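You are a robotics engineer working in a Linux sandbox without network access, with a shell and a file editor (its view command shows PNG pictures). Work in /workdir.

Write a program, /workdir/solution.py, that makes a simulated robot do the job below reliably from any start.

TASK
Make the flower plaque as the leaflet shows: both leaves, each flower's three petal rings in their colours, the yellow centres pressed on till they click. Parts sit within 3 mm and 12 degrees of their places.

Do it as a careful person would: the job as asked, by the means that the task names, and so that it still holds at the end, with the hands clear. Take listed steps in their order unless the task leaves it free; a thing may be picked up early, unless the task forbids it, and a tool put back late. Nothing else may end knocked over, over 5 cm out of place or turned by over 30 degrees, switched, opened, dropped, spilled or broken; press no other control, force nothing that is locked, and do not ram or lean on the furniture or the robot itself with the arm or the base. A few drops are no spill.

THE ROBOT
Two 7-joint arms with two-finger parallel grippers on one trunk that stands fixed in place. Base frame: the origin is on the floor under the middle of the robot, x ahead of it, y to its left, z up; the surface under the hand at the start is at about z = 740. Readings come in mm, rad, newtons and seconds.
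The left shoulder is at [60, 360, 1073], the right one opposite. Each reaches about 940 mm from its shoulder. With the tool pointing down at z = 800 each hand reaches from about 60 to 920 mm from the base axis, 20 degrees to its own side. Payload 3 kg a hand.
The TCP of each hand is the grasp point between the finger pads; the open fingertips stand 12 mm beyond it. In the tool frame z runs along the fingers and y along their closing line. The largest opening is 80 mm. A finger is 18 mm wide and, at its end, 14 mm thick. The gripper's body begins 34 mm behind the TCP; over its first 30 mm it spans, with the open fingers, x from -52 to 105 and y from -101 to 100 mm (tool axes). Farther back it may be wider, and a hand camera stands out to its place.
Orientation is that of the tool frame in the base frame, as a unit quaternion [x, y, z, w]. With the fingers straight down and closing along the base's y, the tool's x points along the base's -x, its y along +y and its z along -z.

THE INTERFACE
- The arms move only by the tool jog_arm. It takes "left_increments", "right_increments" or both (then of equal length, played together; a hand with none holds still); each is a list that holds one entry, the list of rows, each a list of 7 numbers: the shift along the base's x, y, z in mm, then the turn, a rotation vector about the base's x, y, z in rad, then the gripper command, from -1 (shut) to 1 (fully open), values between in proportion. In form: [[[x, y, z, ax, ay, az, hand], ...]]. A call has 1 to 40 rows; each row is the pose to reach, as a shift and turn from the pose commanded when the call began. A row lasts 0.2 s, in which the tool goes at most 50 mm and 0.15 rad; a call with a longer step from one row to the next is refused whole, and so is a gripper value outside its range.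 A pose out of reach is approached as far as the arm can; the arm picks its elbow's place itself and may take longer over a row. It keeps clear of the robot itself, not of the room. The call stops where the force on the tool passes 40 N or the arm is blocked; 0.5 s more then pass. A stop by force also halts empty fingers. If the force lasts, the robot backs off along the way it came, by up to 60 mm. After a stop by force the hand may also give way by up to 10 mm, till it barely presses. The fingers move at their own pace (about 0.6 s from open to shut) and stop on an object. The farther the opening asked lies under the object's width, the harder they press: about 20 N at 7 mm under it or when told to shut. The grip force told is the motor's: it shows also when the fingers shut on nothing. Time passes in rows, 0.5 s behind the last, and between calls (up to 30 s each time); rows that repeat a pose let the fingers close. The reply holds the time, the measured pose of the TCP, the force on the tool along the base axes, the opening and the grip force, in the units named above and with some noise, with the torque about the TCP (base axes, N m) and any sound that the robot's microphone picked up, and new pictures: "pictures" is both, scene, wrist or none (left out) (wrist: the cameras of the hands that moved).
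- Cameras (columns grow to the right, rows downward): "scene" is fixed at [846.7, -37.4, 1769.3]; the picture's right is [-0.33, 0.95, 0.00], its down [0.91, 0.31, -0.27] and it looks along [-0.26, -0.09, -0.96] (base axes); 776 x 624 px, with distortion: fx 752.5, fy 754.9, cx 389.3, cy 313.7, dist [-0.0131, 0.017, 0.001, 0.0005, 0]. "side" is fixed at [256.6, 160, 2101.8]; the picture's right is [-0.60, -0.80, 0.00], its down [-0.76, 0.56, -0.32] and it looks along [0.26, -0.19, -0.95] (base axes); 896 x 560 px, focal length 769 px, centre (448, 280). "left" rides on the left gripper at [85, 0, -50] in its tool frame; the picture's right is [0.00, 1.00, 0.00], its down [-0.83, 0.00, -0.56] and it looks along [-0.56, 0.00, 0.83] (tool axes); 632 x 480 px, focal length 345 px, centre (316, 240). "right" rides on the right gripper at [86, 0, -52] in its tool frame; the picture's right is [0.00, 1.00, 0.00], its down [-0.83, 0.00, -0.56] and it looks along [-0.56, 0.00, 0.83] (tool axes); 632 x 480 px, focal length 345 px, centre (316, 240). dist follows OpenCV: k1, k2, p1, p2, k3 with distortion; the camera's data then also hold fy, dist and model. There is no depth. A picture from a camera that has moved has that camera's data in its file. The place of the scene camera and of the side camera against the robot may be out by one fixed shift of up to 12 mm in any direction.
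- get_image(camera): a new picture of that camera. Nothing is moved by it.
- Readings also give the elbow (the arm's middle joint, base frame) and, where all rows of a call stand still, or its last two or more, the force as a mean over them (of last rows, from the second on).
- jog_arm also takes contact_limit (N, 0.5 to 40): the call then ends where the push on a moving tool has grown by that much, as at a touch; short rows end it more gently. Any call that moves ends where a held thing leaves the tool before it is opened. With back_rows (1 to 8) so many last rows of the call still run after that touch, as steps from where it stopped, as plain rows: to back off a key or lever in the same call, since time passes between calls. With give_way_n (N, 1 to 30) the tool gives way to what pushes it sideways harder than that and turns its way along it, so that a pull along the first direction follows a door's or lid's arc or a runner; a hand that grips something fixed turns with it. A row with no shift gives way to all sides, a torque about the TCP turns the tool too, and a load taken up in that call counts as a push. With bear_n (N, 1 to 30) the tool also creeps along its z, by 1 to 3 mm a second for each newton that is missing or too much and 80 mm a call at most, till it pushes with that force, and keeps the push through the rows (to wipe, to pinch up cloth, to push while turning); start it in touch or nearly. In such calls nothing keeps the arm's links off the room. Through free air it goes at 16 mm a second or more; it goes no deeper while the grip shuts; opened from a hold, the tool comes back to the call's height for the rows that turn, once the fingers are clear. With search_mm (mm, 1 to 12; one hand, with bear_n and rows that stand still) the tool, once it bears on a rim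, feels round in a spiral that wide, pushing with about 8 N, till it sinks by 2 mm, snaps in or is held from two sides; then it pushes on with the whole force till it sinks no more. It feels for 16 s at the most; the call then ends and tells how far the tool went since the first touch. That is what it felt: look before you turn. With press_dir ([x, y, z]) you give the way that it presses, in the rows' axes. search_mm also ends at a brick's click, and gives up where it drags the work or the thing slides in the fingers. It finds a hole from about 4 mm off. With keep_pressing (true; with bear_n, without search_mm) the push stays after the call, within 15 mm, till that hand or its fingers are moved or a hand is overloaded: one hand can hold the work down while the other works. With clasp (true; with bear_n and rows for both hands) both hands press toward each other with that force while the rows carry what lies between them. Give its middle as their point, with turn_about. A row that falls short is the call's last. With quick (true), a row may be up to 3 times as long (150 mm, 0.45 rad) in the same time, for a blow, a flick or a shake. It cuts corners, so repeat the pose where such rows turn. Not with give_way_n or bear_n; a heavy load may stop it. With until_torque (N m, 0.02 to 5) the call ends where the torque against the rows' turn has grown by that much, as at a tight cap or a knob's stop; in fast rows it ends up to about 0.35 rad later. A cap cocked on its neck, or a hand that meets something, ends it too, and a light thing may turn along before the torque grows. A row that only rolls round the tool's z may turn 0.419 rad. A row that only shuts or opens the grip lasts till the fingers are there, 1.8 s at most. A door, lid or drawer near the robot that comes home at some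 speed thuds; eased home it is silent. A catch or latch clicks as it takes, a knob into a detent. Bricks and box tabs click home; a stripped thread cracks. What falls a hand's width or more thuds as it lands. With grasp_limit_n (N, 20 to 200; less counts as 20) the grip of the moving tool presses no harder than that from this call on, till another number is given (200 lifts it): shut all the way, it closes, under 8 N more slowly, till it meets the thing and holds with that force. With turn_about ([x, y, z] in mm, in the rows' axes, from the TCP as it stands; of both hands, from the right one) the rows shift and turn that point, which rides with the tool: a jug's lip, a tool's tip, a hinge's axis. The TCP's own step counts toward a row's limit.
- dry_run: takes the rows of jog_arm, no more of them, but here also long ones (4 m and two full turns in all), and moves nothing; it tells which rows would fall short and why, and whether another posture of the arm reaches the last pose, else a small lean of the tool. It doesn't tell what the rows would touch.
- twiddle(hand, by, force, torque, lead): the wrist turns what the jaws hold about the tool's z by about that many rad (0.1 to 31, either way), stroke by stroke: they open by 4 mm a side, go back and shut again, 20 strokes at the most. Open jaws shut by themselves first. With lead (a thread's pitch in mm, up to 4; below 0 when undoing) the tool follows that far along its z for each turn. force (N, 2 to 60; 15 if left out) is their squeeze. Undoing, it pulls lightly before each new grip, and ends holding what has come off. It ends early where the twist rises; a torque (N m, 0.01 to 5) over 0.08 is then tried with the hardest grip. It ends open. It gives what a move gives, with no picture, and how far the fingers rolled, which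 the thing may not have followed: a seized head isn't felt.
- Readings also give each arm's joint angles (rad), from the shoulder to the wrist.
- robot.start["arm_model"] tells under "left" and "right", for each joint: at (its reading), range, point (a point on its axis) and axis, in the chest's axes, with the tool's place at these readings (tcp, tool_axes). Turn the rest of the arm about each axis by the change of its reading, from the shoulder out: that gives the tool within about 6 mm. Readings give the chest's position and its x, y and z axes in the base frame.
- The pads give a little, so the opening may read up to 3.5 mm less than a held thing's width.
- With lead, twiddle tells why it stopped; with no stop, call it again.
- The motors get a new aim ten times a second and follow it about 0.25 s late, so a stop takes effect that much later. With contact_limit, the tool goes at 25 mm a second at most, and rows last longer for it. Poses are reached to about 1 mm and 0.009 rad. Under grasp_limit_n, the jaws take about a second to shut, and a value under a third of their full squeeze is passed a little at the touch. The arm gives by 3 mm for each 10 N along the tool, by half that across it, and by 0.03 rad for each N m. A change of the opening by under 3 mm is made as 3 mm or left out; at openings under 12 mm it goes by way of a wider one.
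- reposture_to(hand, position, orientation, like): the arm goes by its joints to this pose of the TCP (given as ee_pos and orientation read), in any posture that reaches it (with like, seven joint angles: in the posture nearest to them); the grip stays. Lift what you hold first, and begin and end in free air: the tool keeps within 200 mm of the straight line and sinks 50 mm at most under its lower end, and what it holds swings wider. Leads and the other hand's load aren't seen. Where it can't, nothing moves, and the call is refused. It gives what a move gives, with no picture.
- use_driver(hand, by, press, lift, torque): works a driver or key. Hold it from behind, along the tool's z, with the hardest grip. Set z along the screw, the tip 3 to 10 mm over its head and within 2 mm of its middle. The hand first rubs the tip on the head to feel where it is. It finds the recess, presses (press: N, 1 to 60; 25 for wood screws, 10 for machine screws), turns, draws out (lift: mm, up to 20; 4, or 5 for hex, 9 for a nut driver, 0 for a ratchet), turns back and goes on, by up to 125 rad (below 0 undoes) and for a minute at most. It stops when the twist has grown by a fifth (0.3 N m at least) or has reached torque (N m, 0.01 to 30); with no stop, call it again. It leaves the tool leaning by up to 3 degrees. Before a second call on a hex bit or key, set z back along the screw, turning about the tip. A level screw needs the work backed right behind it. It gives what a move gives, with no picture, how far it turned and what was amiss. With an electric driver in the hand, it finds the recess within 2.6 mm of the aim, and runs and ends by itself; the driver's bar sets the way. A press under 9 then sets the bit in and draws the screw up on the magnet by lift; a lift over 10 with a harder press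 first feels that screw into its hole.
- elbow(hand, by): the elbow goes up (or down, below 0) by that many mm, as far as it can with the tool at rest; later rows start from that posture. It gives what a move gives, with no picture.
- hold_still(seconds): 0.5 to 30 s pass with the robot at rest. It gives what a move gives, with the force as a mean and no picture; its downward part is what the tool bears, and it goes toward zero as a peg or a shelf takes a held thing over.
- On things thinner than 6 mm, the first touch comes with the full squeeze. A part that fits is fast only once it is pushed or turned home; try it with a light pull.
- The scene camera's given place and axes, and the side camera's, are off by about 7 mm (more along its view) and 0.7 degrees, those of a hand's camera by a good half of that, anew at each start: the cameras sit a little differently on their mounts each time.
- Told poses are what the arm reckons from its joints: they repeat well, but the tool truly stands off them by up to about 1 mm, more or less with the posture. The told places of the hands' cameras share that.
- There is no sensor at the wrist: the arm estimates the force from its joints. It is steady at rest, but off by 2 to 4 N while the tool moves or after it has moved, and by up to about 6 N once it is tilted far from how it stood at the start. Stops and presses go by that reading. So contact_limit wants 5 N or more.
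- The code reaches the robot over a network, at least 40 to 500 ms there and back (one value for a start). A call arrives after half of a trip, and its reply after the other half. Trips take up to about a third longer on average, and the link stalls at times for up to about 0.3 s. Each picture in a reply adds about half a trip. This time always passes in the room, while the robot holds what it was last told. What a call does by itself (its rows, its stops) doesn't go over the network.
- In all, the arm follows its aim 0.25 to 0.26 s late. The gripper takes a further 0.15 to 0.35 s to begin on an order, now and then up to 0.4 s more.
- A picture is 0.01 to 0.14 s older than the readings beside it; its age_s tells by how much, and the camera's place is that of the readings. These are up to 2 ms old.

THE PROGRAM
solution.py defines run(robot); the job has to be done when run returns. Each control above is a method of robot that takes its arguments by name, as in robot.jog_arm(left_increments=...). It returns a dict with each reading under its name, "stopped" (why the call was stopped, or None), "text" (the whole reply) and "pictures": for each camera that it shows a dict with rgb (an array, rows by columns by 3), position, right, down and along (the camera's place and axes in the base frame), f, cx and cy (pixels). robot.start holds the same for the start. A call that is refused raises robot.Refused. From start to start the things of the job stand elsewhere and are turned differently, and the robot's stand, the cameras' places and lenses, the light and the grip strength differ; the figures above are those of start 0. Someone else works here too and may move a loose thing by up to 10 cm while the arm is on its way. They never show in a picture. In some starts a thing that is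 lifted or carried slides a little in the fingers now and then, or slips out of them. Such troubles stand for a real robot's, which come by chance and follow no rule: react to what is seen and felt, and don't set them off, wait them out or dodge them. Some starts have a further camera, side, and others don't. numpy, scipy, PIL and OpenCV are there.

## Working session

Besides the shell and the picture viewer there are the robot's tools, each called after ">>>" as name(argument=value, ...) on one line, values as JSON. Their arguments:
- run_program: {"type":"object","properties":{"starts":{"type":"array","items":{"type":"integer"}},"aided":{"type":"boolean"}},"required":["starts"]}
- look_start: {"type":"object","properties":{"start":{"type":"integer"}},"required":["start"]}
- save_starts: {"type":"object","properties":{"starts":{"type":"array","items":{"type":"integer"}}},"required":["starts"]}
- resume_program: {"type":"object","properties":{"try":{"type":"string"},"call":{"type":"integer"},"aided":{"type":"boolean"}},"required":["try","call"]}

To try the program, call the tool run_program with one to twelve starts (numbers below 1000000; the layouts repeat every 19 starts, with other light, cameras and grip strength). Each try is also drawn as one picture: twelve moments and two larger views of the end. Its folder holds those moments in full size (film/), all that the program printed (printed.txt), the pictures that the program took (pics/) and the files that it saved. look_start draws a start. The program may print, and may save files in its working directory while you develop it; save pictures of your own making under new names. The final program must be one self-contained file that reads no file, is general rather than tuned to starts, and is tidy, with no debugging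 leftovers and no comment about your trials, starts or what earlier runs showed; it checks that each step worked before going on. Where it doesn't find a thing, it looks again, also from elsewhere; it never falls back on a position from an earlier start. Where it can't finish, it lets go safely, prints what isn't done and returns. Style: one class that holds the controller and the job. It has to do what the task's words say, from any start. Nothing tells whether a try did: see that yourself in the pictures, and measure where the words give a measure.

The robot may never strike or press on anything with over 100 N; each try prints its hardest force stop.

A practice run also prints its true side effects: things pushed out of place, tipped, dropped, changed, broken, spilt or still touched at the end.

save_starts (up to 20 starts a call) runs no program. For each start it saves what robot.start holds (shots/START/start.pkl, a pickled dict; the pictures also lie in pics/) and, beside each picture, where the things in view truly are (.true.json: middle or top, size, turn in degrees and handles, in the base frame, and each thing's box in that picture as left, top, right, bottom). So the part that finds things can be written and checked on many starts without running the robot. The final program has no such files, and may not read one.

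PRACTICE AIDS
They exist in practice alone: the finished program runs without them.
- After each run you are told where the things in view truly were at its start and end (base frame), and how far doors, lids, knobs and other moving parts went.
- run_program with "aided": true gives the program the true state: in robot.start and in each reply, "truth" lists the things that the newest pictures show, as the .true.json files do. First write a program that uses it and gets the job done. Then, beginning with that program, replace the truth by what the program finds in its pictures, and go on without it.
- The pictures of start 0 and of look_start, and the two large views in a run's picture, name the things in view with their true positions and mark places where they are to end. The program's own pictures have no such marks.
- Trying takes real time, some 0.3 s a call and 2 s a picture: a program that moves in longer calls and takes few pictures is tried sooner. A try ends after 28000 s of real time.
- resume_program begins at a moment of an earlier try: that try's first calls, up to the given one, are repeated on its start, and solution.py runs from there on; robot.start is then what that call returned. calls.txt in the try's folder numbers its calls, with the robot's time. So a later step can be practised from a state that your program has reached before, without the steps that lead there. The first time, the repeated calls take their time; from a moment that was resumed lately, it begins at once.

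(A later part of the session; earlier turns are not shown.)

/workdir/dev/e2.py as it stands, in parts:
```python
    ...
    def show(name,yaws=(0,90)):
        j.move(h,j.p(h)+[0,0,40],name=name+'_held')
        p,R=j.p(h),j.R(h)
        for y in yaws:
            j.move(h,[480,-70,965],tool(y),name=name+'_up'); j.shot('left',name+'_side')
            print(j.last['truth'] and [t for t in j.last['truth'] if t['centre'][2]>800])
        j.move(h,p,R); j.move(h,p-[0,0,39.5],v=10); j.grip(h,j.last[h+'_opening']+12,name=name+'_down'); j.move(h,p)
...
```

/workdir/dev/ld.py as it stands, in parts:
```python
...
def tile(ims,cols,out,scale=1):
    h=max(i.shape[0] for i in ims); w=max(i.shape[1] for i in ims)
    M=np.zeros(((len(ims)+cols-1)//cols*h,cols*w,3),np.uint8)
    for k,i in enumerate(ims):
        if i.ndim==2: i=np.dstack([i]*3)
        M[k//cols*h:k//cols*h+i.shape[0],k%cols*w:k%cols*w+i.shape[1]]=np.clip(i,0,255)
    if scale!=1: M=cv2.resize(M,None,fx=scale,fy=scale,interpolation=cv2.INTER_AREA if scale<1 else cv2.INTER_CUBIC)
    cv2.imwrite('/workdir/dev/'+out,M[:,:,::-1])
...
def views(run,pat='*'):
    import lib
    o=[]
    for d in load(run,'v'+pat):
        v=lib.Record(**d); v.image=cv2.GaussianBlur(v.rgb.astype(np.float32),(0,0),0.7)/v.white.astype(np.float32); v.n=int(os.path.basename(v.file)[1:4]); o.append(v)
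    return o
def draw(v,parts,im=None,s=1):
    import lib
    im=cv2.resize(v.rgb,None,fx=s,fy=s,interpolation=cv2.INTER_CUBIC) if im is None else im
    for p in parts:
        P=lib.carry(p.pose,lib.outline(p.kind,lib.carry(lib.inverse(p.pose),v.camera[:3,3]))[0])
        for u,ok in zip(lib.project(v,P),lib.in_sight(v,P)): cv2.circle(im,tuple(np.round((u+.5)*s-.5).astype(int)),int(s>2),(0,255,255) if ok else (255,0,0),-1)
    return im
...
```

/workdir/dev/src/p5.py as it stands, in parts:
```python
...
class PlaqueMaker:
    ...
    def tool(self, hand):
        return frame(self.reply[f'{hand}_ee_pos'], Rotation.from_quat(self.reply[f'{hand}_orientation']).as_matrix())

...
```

>>> run_program(starts=[5,16,2,6,4,14,15,17], aided=true)

```text
start 5: the program ran to its end; ended at 644 s after 259 calls; force stops 0; side effects: none; picture: runs/011_start5/film.png
truly, at the start (base frame, mm): die-cut leaf middle [718.0, -125.0, 757.0], turned -87.0 degrees; die-cut leaf middle [718.0, -235.0, 757.0], turned -94.0 degrees; large pink petal ring middle [678.0, -507.0, 750.0], turned -118.0 degrees; large cream petal ring middle [516.0, 145.0, 752.0], turned -8.0 degrees; large purple petal ring middle [683.0, 26.0, 754.0], turned 129.0 degrees; medium cream petal ring middle [695.0, 138.0, 753.0], turned -126.0 degrees; medium purple petal ring middle [480.0, -174.0, 751.0], turned 146.0 degrees; medium pink petal ring middle [473.0, -508.0, 746.0], turned -61.0 degrees; small purple petal ring middle [755.0, -379.0, 752.0], turned -164.0 degrees; small pink petal ring middle [586.0, -4.0, 752.0], turned 110.0 degrees; small cream petal ring middle [516.0, -429.0, 752.0], turned -18.0 degrees; flower centre middle [502.0, -226.0, 755.0], turned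 105.0 degrees; flower centre middle [524.0, 84.0, 755.0], turned 140.0 degrees; flower centre middle [464.0, -136.0, 747.0], turned -147.0 degrees; tag-shaped plaque middle [613.0, -180.0, 765.0], turned -90.0 degrees; flower project board middle [625.0, -180.0, 748.0], turned -90.0 degrees
truly, at the end (base frame, mm): die-cut leaf middle [645.0, -126.0, 761.0], turned 74.0 degrees; die-cut leaf middle [582.0, -196.0, 761.0], turned 98.0 degrees; large pink petal ring middle [599.0, -115.0, 766.0], turned -90.0 degrees; large cream petal ring middle [631.0, -187.0, 766.0], turned -19.0 degrees; large purple petal ring middle [600.0, -261.0, 766.0], turned 112.0 degrees; medium cream petal ring middle [599.0, -115.0, 770.0], turned -120.0 degrees; medium purple petal ring middle [632.0, -187.0, 770.0], turned 131.0 degrees; medium pink petal ring middle [600.0, -261.0, 770.0], turned -38.0 degrees; small purple petal ring middle [600.0, -114.0, 774.0], turned -150.0 degrees; small pink petal ring middle [632.0, -187.0, 774.0], turned 101.0 degrees; small cream petal ring middle [600.0, -261.0, 774.0], turned -8.0 degrees; flower centre middle [632.0, -187.0, 783.0], turned 116.0 degrees; flower centre middle [600.0, -261.0, 783.0], turned 129.0 degrees; flower centre middle [599.0, -115.0, 783.0], turned 157.0 degrees
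steps done 14 real 815 cpu 44

start 16: the program ran to its end; ended at 549 s after 235 calls; force stops 0; side effects: none; picture: runs/011_start16/film.png
truly, at the start (base frame, mm): die-cut leaf middle [818.0, -175.0, 757.0], turned -87.0 degrees; die-cut leaf middle [818.0, -285.0, 757.0], turned -94.0 degrees; large pink petal ring middle [674.0, -558.0, 750.0], turned 161.0 degrees; large cream petal ring middle [660.0, 51.0, 754.0], turned 43.0 degrees; large purple petal ring middle [821.0, -66.0, 754.0], turned 109.0 degrees; medium cream petal ring middle [869.0, 37.0, 751.0], turned 60.0 degrees; medium purple petal ring middle [784.0, -556.0, 750.0], turned 2.0 degrees; medium pink petal ring middle [857.0, -494.0, 753.0], turned 167.0 degrees; small purple petal ring middle [846.0, -372.0, 752.0], turned 105.0 degrees; small pink petal ring middle [750.0, -54.0, 752.0], turned -10.0 degrees; small cream petal ring middle [603.0, -541.0, 752.0], turned -90.0 degrees; flower centre middle [623.0, -87.0, 755.0], turned 67.0 degrees; flower centre middle [587.0, -225.0, 755.0], turned -180.0 degrees; flower centre middle [598.0, -494.0, 755.0], turned -56.0 degrees; tag-shaped plaque middle [713.0, -230.0, 765.0], turned -90.0 degrees; flower project board middle [725.0, -230.0, 748.0], turned -90.0 degrees
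truly, at the end (base frame, mm): die-cut leaf middle [744.0, -177.0, 761.0], turned 75.0 degrees; die-cut leaf middle [682.0, -246.0, 761.0], turned 97.0 degrees; large pink petal ring middle [700.0, -165.0, 766.0], turned 150.0 degrees; large cream petal ring middle [732.0, -237.0, 766.0], turned 41.0 degrees; large purple petal ring middle [700.0, -311.0, 766.0], turned 52.0 degrees; medium cream petal ring middle [700.0, -165.0, 770.0], turned 60.0 degrees; medium purple petal ring middle [731.0, -237.0, 770.0], turned 11.0 degrees; medium pink petal ring middle [699.0, -311.0, 770.0], turned -158.0 degrees; small purple petal ring middle [700.0, -165.0, 774.0], turned 150.0 degrees; small pink petal ring middle [731.0, -236.0, 774.0], turned -19.0 degrees; small cream petal ring middle [700.0, -310.0, 774.0], turned -68.0 degrees; flower centre middle [700.0, -164.0, 783.0], turned 66.0 degrees; flower centre middle [732.0, -236.0, 783.0], turned 170.0 degrees; flower centre middle [700.0, -310.0, 783.0], turned -34.0 degrees
steps done 14 real 714 cpu 39

start 2: the program ran to its end; ended at 596 s after 244 calls; force stops 0; side effects: none; picture: runs/011_start2/film.png
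truly, at the start (base frame, mm): die-cut leaf middle [718.0, -175.0, 757.0], turned -87.0 degrees; die-cut leaf middle [718.0, -285.0, 757.0], turned -94.0 degrees; large pink petal ring middle [489.0, -431.0, 754.0], turned 25.0 degrees; large cream petal ring middle [617.0, -13.0, 754.0], turned -178.0 degrees; large purple petal ring middle [740.0, -43.0, 754.0], turned -97.0 degrees; medium cream petal ring middle [479.0, -196.0, 749.0], turned -26.0 degrees; medium purple petal ring middle [649.0, -438.0, 753.0], turned 175.0 degrees; medium pink petal ring middle [597.0, -535.0, 753.0], turned 172.0 degrees; small purple petal ring middle [729.0, -360.0, 752.0], turned -180.0 degrees; small pink petal ring middle [532.0, 89.0, 752.0], turned -136.0 degrees; small cream petal ring middle [519.0, -512.0, 752.0], turned 30.0 degrees; flower centre middle [742.0, 15.0, 755.0], turned -99.0 degrees; flower centre middle [514.0, -594.0, 747.0], turned -178.0 degrees; flower centre middle [488.0, -256.0, 755.0], turned 37.0 degrees; tag-shaped plaque middle [613.0, -230.0, 765.0], turned -90.0 degrees; flower project board middle [625.0, -230.0, 748.0], turned -90.0 degrees
truly, at the end (base frame, mm): die-cut leaf middle [644.0, -176.0, 761.0], turned 76.0 degrees; die-cut leaf middle [582.0, -246.0, 761.0], turned 99.0 degrees; large pink petal ring middle [599.0, -163.0, 766.0], turned 30.0 degrees; large cream petal ring middle [632.0, -235.0, 766.0], turned 161.0 degrees; large purple petal ring middle [600.0, -309.0, 766.0], turned -128.0 degrees; medium cream petal ring middle [599.0, -164.0, 770.0], turned 1.0 degrees; medium purple petal ring middle [631.0, -235.0, 770.0], turned -169.0 degrees; medium pink petal ring middle [599.0, -309.0, 770.0], turned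 -158.0 degrees; small purple petal ring middle [599.0, -164.0, 774.0], turned -149.0 degrees; small pink petal ring middle [631.0, -236.0, 774.0], turned -139.0 degrees; small cream petal ring middle [599.0, -310.0, 774.0], turned 52.0 degrees; flower centre middle [631.0, -236.0, 783.0], turned -127.0 degrees; flower centre middle [600.0, -310.0, 783.0], turned 134.0 degrees; flower centre middle [599.0, -164.0, 783.0], turned 38.0 degrees; tag-shaped plaque middle [613.0, -230.0, 765.0], turned -90.0 degrees
steps done 14 real 769 cpu 40

start 6: the program ran to its end; ended at 760 s after 278 calls; force stops 1, the hardest at 40 N; side effects: none; picture: runs/011_start6/film.png
truly, at the start (base frame, mm): die-cut leaf middle [768.0, -75.0, 757.0], turned -87.0 degrees; die-cut leaf middle [768.0, -185.0, 757.0], turned -94.0 degrees; large pink petal ring middle [529.0, -296.0, 751.0], turned -49.0 degrees; large cream petal ring middle [542.0, 150.0, 754.0], turned 177.0 degrees; large purple petal ring middle [729.0, 61.0, 754.0], turned 62.0 degrees; medium cream petal ring middle [601.0, 71.0, 753.0], turned 167.0 degrees; medium purple petal ring middle [660.0, -353.0, 753.0], turned 51.0 degrees; medium pink petal ring middle [736.0, -405.0, 753.0], turned -108.0 degrees; small purple petal ring middle [734.0, -339.0, 752.0], turned -143.0 degrees; small pink petal ring middle [554.0, 6.0, 752.0], turned 41.0 degrees; small cream petal ring middle [679.0, -429.0, 752.0], turned -97.0 degrees; flower centre middle [755.0, 124.0, 755.0], turned -47.0 degrees; flower centre middle [639.0, -459.0, 747.0], turned 4.0 degrees; flower centre middle [530.0, -479.0, 747.0], turned -90.0 degrees; tag-shaped plaque middle [663.0, -130.0, 765.0],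 turned -90.0 degrees; flower project board middle [675.0, -130.0, 748.0], turned -90.0 degrees
truly, at the end (base frame, mm): die-cut leaf middle [695.0, -75.0, 761.0], turned 75.0 degrees; die-cut leaf middle [632.0, -144.0, 761.0], turned 98.0 degrees; large pink petal ring middle [651.0, -62.0, 766.0], turned -30.0 degrees; large cream petal ring middle [683.0, -134.0, 766.0], turned 161.0 degrees; large purple petal ring middle [650.0, -208.0, 766.0], turned 52.0 degrees; medium cream petal ring middle [651.0, -62.0, 770.0], turned 120.0 degrees; medium purple petal ring middle [683.0, -135.0, 770.0], turned 71.0 degrees; medium pink petal ring middle [650.0, -208.0, 770.0], turned -98.0 degrees; small purple petal ring middle [650.0, -63.0, 774.0], turned -151.0 degrees; small pink petal ring middle [682.0, -135.0, 774.0], turned 41.0 degrees; small cream petal ring middle [651.0, -209.0, 774.0], turned -68.0 degrees; flower centre middle [651.0, -62.0, 783.0], turned -89.0 degrees; flower centre middle [682.0, -135.0, 783.0], turned 36.0 degrees; flower centre middle [650.0, -208.0, 783.0], turned 27.0 degrees
steps done 14 real 857 cpu 46

start 4: the program ran to its end; ended at 113 s after 32 calls; force stops 0; side effects: none; picture: runs/011_start4/film.png
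truly, at the start (base frame, mm): die-cut leaf middle [818.0, -75.0, 757.0], turned -87.0 degrees; die-cut leaf middle [818.0, -185.0, 757.0], turned -94.0 degrees; large pink petal ring middle [844.0, -416.0, 754.0], turned 116.0 degrees; large cream petal ring middle [633.0, 75.0, 754.0], turned -88.0 degrees; large purple petal ring middle [822.0, 13.0, 754.0], turned -136.0 degrees; medium cream petal ring middle [590.0, -15.0, 753.0], turned 93.0 degrees; medium purple petal ring middle [574.0, -348.0, 747.0], turned -92.0 degrees; medium pink petal ring middle [684.0, -463.0, 746.0], turned -18.0 degrees; small purple petal ring middle [820.0, -260.0, 752.0], turned -117.0 degrees; small pink petal ring middle [805.0, 177.0, 752.0], turned -48.0 degrees; small cream petal ring middle [663.0, -325.0, 752.0], turned 29.0 degrees; flower centre middle [759.0, 139.0, 755.0], turned -169.0 degrees; flower centre middle [623.0, -421.0, 755.0], turned -104.0 degrees; flower centre middle [572.0, -227.0, 747.0], turned -99.0 degrees; tag-shaped plaque middle [713.0, -130.0, 765.0], turned -90.0 degrees; flower project board middle [725.0, -130.0, 748.0], turned -90.0 degrees
truly, at the end (base frame, mm): die-cut leaf middle [818.0, -75.0, 757.0], turned -87.0 degrees; die-cut leaf middle [818.0, -185.0, 757.0], turned -94.0 degrees; large pink petal ring middle [844.0, -416.0, 754.0], turned 116.0 degrees; large cream petal ring middle [633.0, 75.0, 754.0], turned -88.0 degrees; large purple petal ring middle [822.0, 13.0, 754.0], turned -136.0 degrees; medium cream petal ring middle [590.0, -15.0, 753.0], turned 93.0 degrees; medium purple petal ring middle [574.0, -348.0, 747.0], turned -92.0 degrees; medium pink petal ring middle [684.0, -463.0, 746.0], turned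 -18.0 degrees; small purple petal ring middle [820.0, -260.0, 752.0], turned -117.0 degrees; small pink petal ring middle [805.0, 177.0, 752.0], turned -48.0 degrees; small cream petal ring middle [663.0, -325.0, 752.0], turned 29.0 degrees; flower centre middle [759.0, 139.0, 755.0], turned -169.0 degrees; flower centre middle [623.0, -421.0, 755.0], turned -104.0 degrees; flower centre middle [572.0, -227.0, 747.0], turned -99.0 degrees; tag-shaped plaque middle [713.0, -130.0, 765.0], turned -90.0 degrees; flower project board middle [725.0, -130.0, 748.0], turned -90.0 degrees
steps done 0 real 128 cpu 15

start 14: the program ran to its end; ended at 541 s after 232 calls; force stops 0; side effects: none; picture: runs/011_start14/film.png
truly, at the start (base frame, mm): die-cut leaf middle [718.0, -75.0, 757.0], turned -87.0 degrees; die-cut leaf middle [718.0, -185.0, 757.0], turned -94.0 degrees; large pink petal ring middle [742.0, -383.0, 754.0], turned -165.0 degrees; large cream petal ring middle [555.0, 145.0, 754.0], turned 35.0 degrees; large purple petal ring middle [733.0, 37.0, 754.0], turned -24.0 degrees; medium cream petal ring middle [769.0, 142.0, 751.0], turned -54.0 degrees; medium purple petal ring middle [563.0, -392.0, 753.0], turned -24.0 degrees; medium pink petal ring middle [484.0, -460.0, 747.0], turned 157.0 degrees; small purple petal ring middle [716.0, -296.0, 752.0], turned -99.0 degrees; small pink petal ring middle [646.0, 83.0, 752.0], turned -144.0 degrees; small cream petal ring middle [678.0, -462.0, 745.0], turned -124.0 degrees; flower centre middle [514.0, -260.0, 755.0], turned -114.0 degrees; flower centre middle [517.0, -105.0, 755.0], turned 22.0 degrees; flower centre middle [507.0, 20.0, 755.0], turned -37.0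 degrees; tag-shaped plaque middle [613.0, -130.0, 765.0], turned -90.0 degrees; flower project board middle [625.0, -130.0, 748.0], turned -90.0 degrees
truly, at the end (base frame, mm): die-cut leaf middle [645.0, -76.0, 761.0], turned 75.0 degrees; die-cut leaf middle [582.0, -146.0, 761.0], turned 98.0 degrees; large pink petal ring middle [600.0, -64.0, 766.0], turned -150.0 degrees; large cream petal ring middle [633.0, -136.0, 766.0], turned 41.0 degrees; large purple petal ring middle [600.0, -210.0, 766.0], turned -8.0 degrees; medium cream petal ring middle [599.0, -64.0, 770.0], turned -60.0 degrees; medium purple petal ring middle [632.0, -136.0, 770.0], turned 11.0 degrees; medium pink petal ring middle [600.0, -211.0, 770.0], turned 142.0 degrees; small purple petal ring middle [600.0, -64.0, 774.0], turned -90.0 degrees; small pink petal ring middle [632.0, -136.0, 774.0], turned -139.0 degrees; small cream petal ring middle [600.0, -210.0, 774.0], turned -68.0 degrees; flower centre middle [632.0, -136.0, 783.0], turned -103.0 degrees; flower centre middle [600.0, -64.0, 783.0], turned 22.0 degrees; flower centre middle [600.0, -210.0, 783.0], turned -55.0 degrees
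steps done 14 real 670 cpu 40

start 15: the program ran to its end; ended at 484 s after 167 calls; force stops 0; side effects: none; picture: runs/011_start15/film.png
truly, at the start (base frame, mm): die-cut leaf middle [718.0, -75.0, 757.0], turned -87.0 degrees; die-cut leaf middle [718.0, -185.0, 757.0], turned -94.0 degrees; large pink petal ring middle [506.0, -189.0, 754.0], turned -53.0 degrees; large cream petal ring middle [616.0, 82.0, 754.0], turned 136.0 degrees; large purple petal ring middle [710.0, 67.0, 754.0], turned -52.0 degrees; medium cream petal ring middle [504.0, 52.0, 753.0], turned 176.0 degrees; medium purple petal ring middle [719.0, -359.0, 753.0], turned -19.0 degrees; medium pink petal ring middle [640.0, -313.0, 753.0], turned 108.0 degrees; small purple petal ring middle [770.0, -18.0, 749.0], turned 178.0 degrees; small pink petal ring middle [524.0, 117.0, 752.0], turned 16.0 degrees; small cream petal ring middle [583.0, -383.0, 752.0], turned 61.0 degrees; flower centre middle [596.0, 161.0, 755.0], turned -9.0 degrees; flower centre middle [506.0, -296.0, 755.0], turned -150.0 degrees; flower centre middle [532.0, -16.0, 755.0], turned -46.0 degrees; tag-shaped plaque middle [613.0, -130.0, 765.0], turned -90.0 degrees; flower project board middle [625.0, -130.0, 748.0], turned -90.0 degrees
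truly, at the end (base frame, mm): die-cut leaf middle [642.0, -74.0, 761.0], turned 76.0 degrees; die-cut leaf middle [717.0, -187.0, 757.0], turned -72.0 degrees; large pink petal ring middle [506.0, -189.0, 754.0], turned -53.0 degrees; large cream petal ring middle [616.0, 82.0, 754.0], turned 136.0 degrees; large purple petal ring middle [710.0, 67.0, 754.0], turned -52.0 degrees; medium cream petal ring middle [504.0, 52.0, 753.0], turned 176.0 degrees; medium purple petal ring middle [719.0, -359.0, 753.0], turned -19.0 degrees; medium pink petal ring middle [640.0, -313.0, 753.0], turned 108.0 degrees; small purple petal ring middle [771.0, -18.0, 749.0], turned 178.0 degrees; small pink petal ring middle [524.0, 117.0, 752.0], turned 16.0 degrees; small cream petal ring middle [583.0, -383.0, 752.0], turned 61.0 degrees; flower centre middle [596.0, 161.0, 755.0], turned -9.0 degrees; flower centre middle [506.0, -296.0, 755.0], turned -150.0 degrees; flower centre middle [532.0, -16.0, 755.0], turned -46.0 degrees
steps done 1 real 563 cpu 54

start 17: the program ran to its end; ended at 410 s after 151 calls; force stops 0; side effects: none; picture: runs/011_start17/film.png
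truly, at the start (base frame, mm): die-cut leaf middle [718.0, -75.0, 757.0], turned -87.0 degrees; die-cut leaf middle [718.0, -185.0, 757.0], turned -94.0 degrees; large pink petal ring middle [525.0, -431.0, 754.0], turned -3.0 degrees; large cream petal ring middle [582.0, 199.0, 748.0], turned 160.0 degrees; large purple petal ring middle [731.0, 77.0, 754.0], turned -39.0 degrees; medium cream petal ring middle [616.0, 44.0, 753.0], turned -101.0 degrees; medium purple petal ring middle [620.0, -315.0, 753.0], turned -64.0 degrees; medium pink petal ring middle [719.0, -433.0, 753.0], turned 109.0 degrees; small purple petal ring middle [751.0, -262.0, 752.0], turned -4.0 degrees; small pink petal ring middle [674.0, 198.0, 748.0], turned -25.0 degrees; small cream petal ring middle [771.0, -372.0, 749.0], turned -71.0 degrees; flower centre middle [548.0, -371.0, 755.0], turned 37.0 degrees; flower centre middle [477.0, -125.0, 747.0], turned -162.0 degrees; flower centre middle [510.0, -10.0, 755.0], turned -85.0 degrees; tag-shaped plaque middle [613.0, -130.0, 765.0], turned -90.0 degrees; flower project board middle [625.0, -130.0, 748.0], turned -90.0 degrees
truly, at the end (base frame, mm): die-cut leaf middle [701.0, -76.0, 749.0], turned 7.0 degrees; die-cut leaf middle [643.0, -77.0, 761.0], turned 75.0 degrees; large pink petal ring middle [525.0, -431.0, 754.0], turned -3.0 degrees; large cream petal ring middle [582.0, 199.0, 748.0], turned 160.0 degrees; large purple petal ring middle [731.0, 77.0, 754.0], turned -39.0 degrees; medium cream petal ring middle [616.0, 44.0, 753.0], turned -101.0 degrees; medium purple petal ring middle [620.0, -315.0, 753.0], turned -64.0 degrees; medium pink petal ring middle [719.0, -433.0, 753.0], turned 109.0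 degrees; small purple petal ring middle [751.0, -262.0, 752.0], turned -4.0 degrees; small pink petal ring middle [674.0, 198.0, 748.0], turned -25.0 degrees; small cream petal ring middle [771.0, -372.0, 749.0], turned -71.0 degrees; flower centre middle [548.0, -371.0, 755.0], turned 37.0 degrees; flower centre middle [477.0, -125.0, 747.0], turned -162.0 degrees; flower centre middle [510.0, -10.0, 755.0], turned -85.0 degrees
steps done 1 real 483 cpu 60
```

```bash
cd /workdir/dev; cat > ev.sh <<'E'
#!/bin/sh
# notable events of the runs with this prefix
for d in /workdir/runs/$1*; do echo "---- $(basename $d)"; grep -v -e survey -e '  plaque' -e calib -e 'heard: snap' -e 'off its place' -e truth-est $d/log.txt | grep -e '!' -e ': ' -e 'set down' -e 'aim [^0]' -e 'aim 0 [^0]' -e 'made' -e 'Error' | cut -c1-150 | head -${2:-25}; done
E
chmod +x ev.sh; ./ev.sh 011; grep elbow ../runs/011_start16/log.txt | head -8
```

```text
---- 011_start14
[21s c8 v6]     elbow right 0.57 -> 0.57 dt 1.2 moved [0. 0. 0.] t: 22.3
[27s c10 v7]     elbow right 0.61 -> 0.61 dt 1.4 moved [-0.1  0.  -0.1] t: 28.1
[30s c12 v8]     elbow right 0.71 -> 0.54 dt 1.5 moved [0.1 0.2 0. ] t: 31.6
[77s c24 v16]     elbow right 0.63 -> 0.63 dt 2.4 moved [0.  0.  0.1] t: 79.2
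[82s c26 v17]     elbow right 0.65 -> 0.5 dt 2.5 moved [ 0.1 -0.1  0.1] t: 84.1
[90s c28 v18]     elbow right 0.81 -> 0.38 dt 2.4 moved [0.  0.3 0. ] t: 92.3
[159s c57 v28]     elbow right -0.52 -> -0.38 dt 1.2 moved [-0.1  0.  -0.2] t: 160.2
[273s c103 v44]   set down at [573.04 140.48 750.23] tilt 11 lean 37
[282s c109 v44]     elbow left -0.58 -> -0.3 dt 1.4 moved [0.1 0.4 0.1] t: 283.6
[286s c111 v45]     elbow left -0.63 -> -0.15 dt 2.2 moved [0.1 0.3 0.1] t: 288.2
[348s c138 v54]     elbow right 0.53 -> 0.53 dt 1.4 moved [0.1 0.  0. ] t: 349.3
[520s c223 v79]     ! row 8 (right hand): contact [] [599.4, -209.4, 795.2] [0.6, -3.5, 2.0] 12.3
[537s c231 v82] The plaque is made.
---- 011_start15
[22s c8 v6]     elbow right 0.56 -> 0.56 dt 1.2 moved [ 0.1 -0.1  0.1] t: 23.1
[28s c10 v7]     elbow right 0.6 -> 0.6 dt 1.3 moved [ 0.  -0.1  0. ] t: 28.8
[31s c12 v8]     elbow right 0.69 -> 0.51 dt 1.5 moved [0.  0.2 0.1] t: 32.4
[79s c24 v16]     elbow right 0.56 -> 0.56 dt 2.3 moved [0.  0.  0.1] t: 80.9
[83s c26 v17]     elbow right 0.65 -> 0.51 dt 2.6 moved [ 0.   0.1 -0.1] t: 86.0
[92s c28 v18]     elbow right 0.8 -> 0.36 dt 3.0 moved [0.2 0.5 0.5] t: 94.8
[122s c38 v22]     ! row 24 (right hand): the held thing left the tool [] [642.7, -80.5, 792.0] [1.1, 0.9, 0.8] 24.1
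[128s c38 v22] leaf 1: the right arm was stopped on its way: stopped in row 24 (right hand): the held thing left the tool; the commanded pose is now t
[156s c51 v25]     ! row 3 (right hand): contact [] [642.1, -83.4, 778.4] [0.3, -0.5, 4.4] 27.2
[158s c52 v25]     ! row 5 (right hand): contact [] [641.6, -83.2, 778.3] [-0.5, -0.8, 3.1] 27.2
[162s c55 v26]     ! row 3 (right hand): contact [] [641.6, -82.4, 778.3] [-0.5, -0.2, 5.1] 27.2
[164s c56 v26]     ! row 4 (right hand): contact [] [642.0, -83.4, 778.2] [-0.6, 0.4, 3.8] 27.2
[168s c59 v27]     ! row 5 (right hand): contact [] [642.1, -84.1, 775.9] [0.1, -0.4, 2.2] 27.2
[170s c59 v27]   left 6.5 gap 2.9 aim 1.1 0
[171s c60 v28] leaf 1: it sits askew in the fingers
[208s c77 v31]     ! row 5 (right hand): contact [] [641.3, -83.3, 775.8] [1.4, -0.9, 1.8] 27.2
[209s c78 v31]     ! row 4 (right hand): contact [] [641.7, -83.1, 775.7] [1.5, -1.4, 1.6] 27.2
[212s c79 v32] leaf 1: it sits askew in the fingers
[212s c80 v32]     ! row 23 (right hand): the held thing left the tool [] [714.6, -173.9, 827.6] [0.1, -0.2, 1.4] 24.1
[218s c80 v32] while setting it down: the right arm was stopped on its way: stopped in row 23 (right hand): the held thing left the tool; the commande
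[244s c90 v35]     ! row 11 (right hand): contact [] [712.7, -182.6, 765.9] [0.1, -0.7, 1.4] 37.7
[249s c91 v35] leaf 1: it is not between the fingers
[293s c110 v41] leaf 1: the plaque was not where it had been
[430s c151 v67]     elbow left 0.62 -> 0.62 dt 1.8 moved [0.2 0.1 0.1] t: 431.5
[451s c157 v70]     elbow left 0.55 -> 0.55 dt 1.8 moved [0.  0.1 0. ] t: 453.1
---- 011_start16
[20s c8 v6]     elbow right 0.56 -> 0.36 dt 1.3 moved [0.1 0.1 0.1] t: 21.4
[28s c11 v8]     elbow right 0.52 -> 0.35 dt 1.5 moved [-0.2 -0.2  0.3] t: 29.6
[50s c18 v12]     elbow left 0.73 -> 0.37 dt 1.6 moved [-0.6 -1.   0.2] t: 52.1
[86s c26 v18]     elbow right 0.7 -> 0.36 dt 2.3 moved [0. 0. 0.] t: 87.9
[267s c102 v44]   set down at [702.99   0.06 751.93] tilt 24 lean 48
[280s c109 v45]     elbow left 0.6 -> 0.34 dt 2.0 moved [-0.2 -0.1  0.1] t: 281.7
[480s c202 v76]     elbow right 0.56 -> 0.28 dt 1.8 moved [0.  0.2 0. ] t: 481.8
[499s c211 v79]     ! row 6 (right hand): contact [] [731.6, -236.5, 797.9] [2.4, 1.1, -0.7] 13.3
[545s c234 v85] The plaque is made.
---- 011_start17
[22s c8 v6]     elbow right 0.56 -> 0.56 dt 1.2 moved [0. 0. 0.] t: 23.0
[28s c10 v7]     elbow right 0.59 -> 0.59 dt 1.3 moved [0. 0. 0.] t: 28.8
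[31s c12 v8]     elbow right 0.7 -> 0.51 dt 1.7 moved [ 0.3 -0.1  0.5] t: 32.5
[54s c19 v12]     elbow left 0.52 -> 0.3 dt 1.6 moved [0.2 0.3 0.1] t: 55.4
[80s c25 v16]     elbow right 0.56 -> 0.56 dt 2.1 moved [ 0.  -0.1  0. ] t: 81.6
[84s c27 v17]     elbow right 0.63 -> 0.5 dt 3.0 moved [ 0.1 -0.2  0.1] t: 87.0
[93s c29 v18]     elbow right 0.8 -> 0.36 dt 2.5 moved [0.6 0.1 0.7] t: 95.3
[123s c39 v22]     ! row 15 (right hand): the held thing left the tool [] [668.3, -78.5, 826.5] [1.6, 1.9, 0.1] 24.4
[126s c39 v22] leaf 1: the right arm was stopped on its way: stopped in row 15 (right hand): the held thing left the tool; the commanded pose is now t
[155s c52 v25]     ! row 5 (right hand): contact [] [641.9, -82.3, 773.7] [1.1, 2.1, 0.8] 27.2
[160s c55 v26]     ! row 5 (right hand): contact [] [642.1, -80.8, 773.7] [0.8, 0.7, 1.5] 27.2
[164s c58 v27]     ! row 3 (right hand): contact [] [641.8, -83.6, 775.0] [-0.6, 0.9, 0.9] 27.2
[166s c58 v27]   left 5.4 gap 2.0 aim 1.1 0
[169s c61 v28]     ! row 5 (right hand): contact [] [642.0, -80.8, 773.6] [0.6, 1.5, 1.4] 27.2
[171s c61 v28]   left 4.1 gap 2.1 aim -1.1 0
[176s c64 v29]   left 3.8 gap 2.1 aim 0 1
[180s c67 v30]   left 4.0 gap 2.2 aim 0 -1
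[184s c70 v31]     ! row 5 (right hand): contact [] [641.8, -83.5, 775.0] [1.3, 1.1, 0.5] 27.2
[185s c70 v31]   left 5.5 gap 2.2 aim 2.2 0
[188s c73 v32]     ! row 3 (right hand): contact [] [642.7, -79.9, 775.1] [2.1, 1.6, 0.1] 27.2
[190s c73 v32]   left 5.7 gap 2.3 aim -2.2 0
[191s c74 v33] leaf 1: it does not go on
[206s c82 v33]     elbow right -0.55 -> -0.13 dt 1.4 moved [0.  0.3 0.1] t: 207.9
[238s c98 v38]     ! row 5 (right hand): contact [] [640.7, -83.0, 771.9] [1.2, 0.7, 1.1] 27.2
[240s c98 v38]   left 2.2 gap 2.0 aim 1.1 0
---- 011_start2
[23s c8 v6]     elbow right 0.63 -> 0.63 dt 1.3 moved [0.  0.  0.1] t: 24.2
[29s c10 v7]     elbow right 0.65 -> 0.65 dt 1.3 moved [0. 0. 0.] t: 30.1
[32s c12 v8]     elbow right 0.77 -> 0.62 dt 1.6 moved [-0.1  0.   0. ] t: 33.8
[76s c23 v15]     elbow right 0.54 -> 0.54 dt 1.9 moved [-0.1  0.   0. ] t: 78.2
[81s c25 v16]     elbow right 0.74 -> 0.74 dt 2.0 moved [ 0.   0.  -0.1] t: 82.7
[85s c27 v17]     elbow right 0.83 -> 0.62 dt 2.7 moved [-0.1  0.1  0.1] t: 87.9
[94s c29 v18]     elbow right 0.88 -> 0.47 dt 2.4 moved [ 0.  -0.3  0.4] t: 96.3
[169s c59 v29]     elbow right -0.68 -> -0.68 dt 1.5 moved [0.  0.1 0. ] t: 170.9
[260s c98 v43]     elbow right -0.81 -> -0.54 dt 2.1 moved [ 0.1 -0.1  0. ] t: 262.6
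[344s c135 v56] the small purple ring: it is no longer where it was
[353s c139 v58]     elbow right 0.57 -> 0.22 dt 2.0 moved [0.  0.4 0. ] t: 354.9
[443s c179 v73]     elbow right -0.8 -> -0.8 dt 1.6 moved [0.1 0.  0. ] t: 444.4
[452s c182 v74]     elbow right 1.21 -> 0.53 dt 2.6 moved [0.  0.1 0. ] t: 454.2
[497s c204 v79]     ! row 8 (right hand): contact [] [631.2, -235.5, 794.6] [0.7, -0.2, 0.1] 13.4
[520s c213 v82]     elbow right -1.03 -> -0.46 dt 2.4 moved [-0.8 -0.3 -0.2] t: 522.9
[540s c219 v83]   set down at [ 563.21 -469.41  751.26] tilt 24 lean 30
[551s c225 v83]     elbow right 0.72 -> 0.5 dt 1.3 moved [0.3 0.3 0.8] t: 552.3
[574s c235 v87]     ! row 8 (right hand): contact [] [600.0, -309.3, 794.8] [0.5, -0.1, 0.4] 13.1
[592s c243 v90] The plaque is made.
---- 011_start4
[23s c8 v6]     elbow right 0.55 -> 0.4 dt 1.5 moved [0.1 0.5 0.5] t: 24.4
[31s c11 v8]     elbow right 0.56 -> 0.47 dt 1.6 moved [0.2 0.  0.2] t: 33.0
[91s c25 v18]     elbow right 0.7 -> 0.36 dt 3.2 moved [-0.4 -0.1  0.4] t: 94.1
[106s c29 v21]     !  ['right hand out of reach, approached as far as the arm can: row 14 (row 14: the arm is stretched; short by 3.0 mm and 0.122 rad
[110s c29 v21] Stopped: row 1 steps farther than a row can; nothing moved. Not done: leaf 1, leaf 2, the large pink ring, the large cream ring, the la
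[112s c31 v21]     !  ['right hand out of reach, approached as far as the arm can: row 1 (row 1: the arm is stretched; short by 17.0 mm and 0.0 rad)']
---- 011_start5
[29s c10 v8]     elbow right 0.53 -> 0.12 dt 1.8 moved [-0.1  0.4  0. ] t: 30.9
[52s c17 v12]     elbow left 0.54 -> 0.4 dt 1.5 moved [0.1 0.1 0.1] t: 53.6
[88s c25 v18]     elbow right 0.63 -> 0.21 dt 3.3 moved [-0.1  0.2  0.3] t: 91.5
[160s c54 v28]     elbow right -0.68 -> -0.39 dt 1.6 moved [ 1.1 -0.2 -0.2] t: 161.8
[207s c71 v35]     elbow right 0.66 -> 0.36 dt 2.1 moved [ 0.3  0.7 -0.3] t: 209.4
[228s c79 v37]     ! row 4 (right hand): contact [] [630.3, -189.0, 797.9] [-1.0, 1.9, 0.9] 50.2
[307s c113 v50]     elbow right -0.92 -> -0.82 dt 1.9 moved [-0.3  0.5 -0.3] t: 309.1
[312s c115 v51]     !  ['right hand out of reach, approached as far as the arm can: row 2 (row 2: joint 6 at its end (1 is at the shoulder); short by 
[314s c116 v51]     !  ['right hand out of reach, approached as far as the arm can: row 4 (row 4: joint 6 at its end (1 is at the shoulder); short by 
[315s c116 v51] the medium purple ring: the fingers do not get down to it
[316s c118 v51]     elbow right -0.79 -> -0.69 dt 1.2 moved [0.1 0.  0.1] t: 317.6
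[471s c184 v76]     elbow right -0.7 -> -0.7 dt 1.3 moved [0. 0. 0.] t: 472.7
[480s c187 v77]     elbow right 1.14 -> 0.44 dt 2.5 moved [ 0.1 -0.1 -0.1] t: 482.4
[492s c192 v78]   set down at [593.17  30.16 755.49] tilt 89 lean 0
[528s c205 v82]   set down at [623.16  50.17 751.18] tilt 20 lean 26
[605s c242 v91]     elbow right -0.72 -> -0.19 dt 1.9 moved [-0.7 -0.1 -0.1] t: 606.5
[621s c250 v93]     ! row 8 (right hand): contact [] [599.9, -260.4, 794.6] [-0.5, 0.6, 1.3] 13.1
[640s c258 v96] The plaque is made.
---- 011_start6
[25s c8 v6]     elbow right 0.65 -> 0.5 dt 1.9 moved [-0.5  0.3 -0.8] t: 27.0
[32s c10 v7]     elbow right 0.55 -> 0.24 dt 2.1 moved [-0.1  0.5  0.1] t: 33.8
[98s c25 v18]     elbow right 0.72 -> 0.18 dt 2.9 moved [0.1 0.  0.2] t: 101.1
[161s c47 v26]     ! row 11 (right hand): the held thing left the tool [] [704.0, -166.0, 826.9] [1.8, -0.1, -1.8] 22.0
[164s c47 v26] leaf 2: the right arm was stopped on its way: stopped in row 11 (right hand): the held thing left the tool; the commanded pose is now t
[188s c56 v29]     ! row 1 (right hand): the force on the tool passed its limit at 40 N (the readings are from  [] [700.9, -172.1, 771.9] [0.2, 0.8, -
[191s c57 v29] leaf 2: it is not between the fingers
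[232s c74 v34]     elbow right -0.71 -> -0.29 dt 1.9 moved [ 0.5 -0.2  0.5] t: 233.8
[271s c88 v39]     elbow right -0.88 -> -0.43 dt 2.2 moved [0.2 0.1 0. ] t: 273.3
[467s c168 v66]     ! row 4 (right hand): the held thing left the tool [] [625.8, -75.2, 826.9] [0.9, 0.9, -0.7] 19.9
[469s c168 v66] the small pink ring: the right arm was stopped on its way: stopped in row 4 (right hand): the held thing left the tool; the commanded 
[572s c206 v79]   set down at [663.24  60.19 747.8 ] tilt 0 lean 0
[608s c221 v82]     ! row 8 (right hand): contact [] [649.7, -62.6, 794.1] [0.3, 0.5, 1.8] 12.9
[631s c229 v84]     elbow right -0.72 -> -0.38 dt 2.4 moved [-0.1 -0.4  0.1] t: 633.1
[641s c232 v85]     elbow right 0.91 -> 0.02 dt 3.0 moved [-0.5  0.1  0.1] t: 643.8
[660s c240 v87]     ! row 8 (right hand): contact [] [682.7, -136.6, 793.6] [0.8, 0.1, -0.7] 13.3
[685s c249 v90]     elbow right -1.08 -> -0.6 dt 2.6 moved [-0.3 -0.4  0.3] t: 687.6
[701s c254 v91]   set down at [ 612.32 -369.7   751.56] tilt 28 lean 34
[714s c260 v91]     elbow right 0.6 -> 0.39 dt 1.6 moved [0.1 0.1 0. ] t: 715.3
[755s c277 v97] The plaque is made.
[20s c8 v6]     elbow right 0.56 -> 0.36 dt 1.3 moved [0.1 0.1 0.1] t: 21.4
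[28s c11 v8]     elbow right 0.52 -> 0.35 dt 1.5 moved [-0.2 -0.2  0.3] t: 29.6
[50s c18 v12]     elbow left 0.73 -> 0.37 dt 1.6 moved [-0.6 -1.   0.2] t: 52.1
[86s c26 v18]     elbow right 0.7 -> 0.36 dt 2.3 moved [0. 0. 0.] t: 87.9
[280s c109 v45]     elbow left 0.6 -> 0.34 dt 2.0 moved [-0.2 -0.1  0.1] t: 281.7
[480s c202 v76]     elbow right 0.56 -> 0.28 dt 1.8 moved [0.  0.2 0. ] t: 481.8
```

```bash
cd /workdir/runs; sed -i 's/grep -v -e survey/grep -v -e elbow -e survey/' ../dev/ev.sh; sed -n '/== leaf 1/,$p' 011_start15/log.txt | grep -v -e elbow -e '  plaque' | cut -c1-175 | head -52; sed -n '/== leaf 1/,$p' 011_start4/log.txt | cut -c1-400
```

```text
[101s c30 v20] == leaf 1
[105s c31 v21]   inspect leaf None [718.08 -74.32 756.4 ] yaw -87.0 tilt 0.0 m 0.91 nv 1
[105s c31 v21]   grasp right cost 2.4 direct True room 7.0 jaws 44 lean 0 rel 0 wrist -156 spare 6
[122s c37 v22]   picked 27.2 16.2
[122s c38 v22]     ! row 24 (right hand): the held thing left the tool [] [642.7, -80.5, 792.0] [1.1, 0.9, 0.8] 24.1
[128s c38 v22] leaf 1: the right arm was stopped on its way: stopped in row 24 (right hand): the held thing left the tool; the commanded pose is now the measured one
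[135s c42 v23]   inspect leaf None [ 717.98 -184.5   756.4 ] yaw -93.8 tilt 0.0 m 0.95 nv 1
[135s c42 v23]   grasp right cost 1.6 direct True room 6.8 jaws 44 lean 0 rel 0 wrist -154 spare 8
[148s c47 v24]   picked 27.2 14.2
[155s c49 v25]   hold [-0.64 -0.06 -0.68 -0.29 -1.19 -0.86] m 0.63 [-2.72  0.12 -0.63 -0.01  0.55  0.01] m 0.90 27.2
[155s c49 v25]   truth-est (tool axes) [-0.63 -0.02  0.42] 0
[156s c51 v25]     ! row 3 (right hand): contact [] [642.1, -83.4, 778.4] [0.3, -0.5, 4.4] 27.2
[158s c52 v25]     ! row 5 (right hand): contact [] [641.6, -83.2, 778.3] [-0.5, -0.8, 3.1] 27.2
[159s c52 v25]   left 8.9 gap 2.7 aim 0 0
[161s c53 v26]   hold [-0.1   0.   -0.2   0.11 -1.12 -0.3 ] m 0.84 [ 1.13  0.   -0.48 -0.11 -2.89 -0.2 ] m 0.85 27.2
[161s c53 v26]   truth-est (tool axes) [-0.23 -0.33  0.12] 2
[162s c55 v26]     ! row 3 (right hand): contact [] [641.6, -82.4, 778.3] [-0.5, -0.2, 5.1] 27.2
[164s c56 v26]     ! row 4 (right hand): contact [] [642.0, -83.4, 778.2] [-0.6, 0.4, 3.8] 27.2
[165s c56 v26]   left 8.8 gap 2.7 aim 0 0
[167s c57 v27]   hold [-0.06  0.01 -0.14 -0.32 -1.11  0.16] m 0.87 [-0.08  0.   -0.1  -0.7  -1.69  0.18] m 0.86 27.2
[167s c57 v27]   truth-est (tool axes) [0.23 0.31 0.31] 2
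[168s c59 v27]     ! row 5 (right hand): contact [] [642.1, -84.1, 775.9] [0.1, -0.4, 2.2] 27.2
[170s c59 v27]   left 6.5 gap 2.9 aim 1.1 0
[171s c60 v28]   hold [ 0.   -0.07 -0.14  0.05 -0.79  0.55] m 0.41 [ 0.67  0.02 -0.98 -1.12 -7.36  0.37] m 0.85 27.2
[171s c60 v28]   truth-est (tool axes) [-0.42 -0.15  0.63] 7
[171s c60 v28] leaf 1: it sits askew in the fingers
[190s c68 v29]   inspect leaf None [ 717.66 -185.57  756.4 ] yaw -93.6 tilt 0.0 m 0.92 nv 1
[190s c68 v29]   grasp right cost 0.9 direct True room 6.8 jaws 44 lean 0 rel 0 wrist -154 spare 8
[199s c73 v30]   picked 27.2 15.4
[206s c75 v31]   hold [-0.51 -0.17 -0.52 -0.14 -1.05 -0.86] m 0.42 [-2.89  0.12 -0.86 -0.64  0.62 -0.08] m 0.89 27.2
[206s c75 v31]   truth-est (tool axes) [0.39 0.19 0.53] 1
[208s c77 v31]     ! row 5 (right hand): contact [] [641.3, -83.3, 775.8] [1.4, -0.9, 1.8] 27.2
[209s c78 v31]     ! row 4 (right hand): contact [] [641.7, -83.1, 775.7] [1.5, -1.4, 1.6] 27.2
[211s c78 v31]   left 6.5 gap 2.9 aim 0 0
[212s c79 v32]   hold [ 0.02  0.03 -0.13  0.17 -0.88  0.01] m 0.43 [ 0.92  0.06 -0.98 -0.39 -6.73 -0.05] m 0.83 27.2
[212s c79 v32]   truth-est (tool axes) [-1.22 -0.17  0.62] 6
[212s c79 v32] leaf 1: it sits askew in the fingers
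[212s c80 v32]     ! row 23 (right hand): the held thing left the tool [] [714.6, -173.9, 827.6] [0.1, -0.2, 1.4] 24.1
[218s c80 v32] while setting it down: the right arm was stopped on its way: stopped in row 23 (right hand): the held thing left the tool; the commanded pose is now the measure
[234s c86 v34]   inspect leaf None [ 716.03 -187.16  756.4 ] yaw -72.1 tilt 0.0 m 0.91 nv 1
[234s c86 v34]   grasp right cost 10.5 direct True room 0.9 jaws 38 lean 6 rel 6 wrist -132 spare 30
[244s c90 v35]     ! row 11 (right hand): contact [] [712.7, -182.6, 765.9] [0.1, -0.7, 1.4] 37.7
[249s c91 v35] leaf 1: it is not between the fingers
[264s c97 v37]   inspect leaf None [656.32 -62.09 764.08] yaw 76.5 tilt 15.4 m 0.91 nv 2
[264s c97 v37]   grasp right cost 5.8 direct True room 2.1 jaws 44 lean 9 rel 6 wrist 5 spare 107
[275s c102 v38]   picked 27.2 14.9
[277s c103 v39]   hold [-0.09  0.06 -0.21  1.17 -1.56  0.74] m 0.63 [ 0.22 -0.03 -1.34  5.09  1.3  -0.21] m 0.78 27.2
[277s c103 v39]   truth-est (tool axes) [-0.31 -0.12 -0.2 ] 2
[293s c110 v41] leaf 1: the plaque was not where it had been
[302s c113 v43]   inspect leaf None [657.15 -61.71 761.97] yaw 76.9 tilt 14.8 m 0.93 nv 2
[302s c113 v43]   grasp right cost 12.5 direct True room 2.6 jaws 44 lean 9 rel 6 wrist 6 spare 103
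[312s c118 v44]   picked 26.9 13.1
[101s c27 v20] == leaf 1
[106s c28 v21]   inspect leaf None [817.65 -73.65 757.79] yaw -87.1 tilt 0.0 m 0.95 nv 1
[106s c28 v21]   grasp right cost 6.0 direct True room 2.7 jaws 44 lean 6 rel 6 wrist -153 spare 8
[106s c29 v21]     !  ['right hand out of reach, approached as far as the arm can: row 14 (row 14: the arm is stretched; short by 3.0 mm and 0.122 rad)'] [791.9, -71.1, 834.0] [0.5, 0.1, -1.1] 44.0
[110s c29 v21] Stopped: row 1 steps farther than a row can; nothing moved. Not done: leaf 1, leaf 2, the large pink ring, the large cream ring, the large purple ring, the medium cream ring, the medium purple ring, the medium pink ring, the small purple ring, the small pink ring, the small cream ring, centre 1, centre 2, centre 3
[112s c31 v21]     !  ['right hand out of reach, approached as far as the arm can: row 1 (row 1: the arm is stretched; short by 17.0 mm and 0.0 rad)'] [790.1, -66.8, 862.7] [1.4, -0.2, -1.2] 44.0
```

```bash
cd /workdir/dev; cat > show.py <<'E'
# show.py RUN cols scale n n n...
from ld import *; import sys, lib; from lib import *
run,cols,sc=sys.argv[1],int(sys.argv[2]),float(sys.argv[3]); ims=[]
for n in sys.argv[4:]:
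    v=views(run,'%03d*'%int(n))[0]
    im=draw(v,[Record(kind=v.held['kind'],pose=v.tool@v.held['pose'])] if v.held else [])
    cv2.putText(im,f'{v.n} {v.who} {v.tag}',(4,22),0,0.8,(255,255,0),2); ims.append(im)
tile(ims,cols,'a.png',sc)
E
python show.py 011_start15 3 0.75 21 22 23 24 25 27 28 29 30
```

```text
(no output)
```

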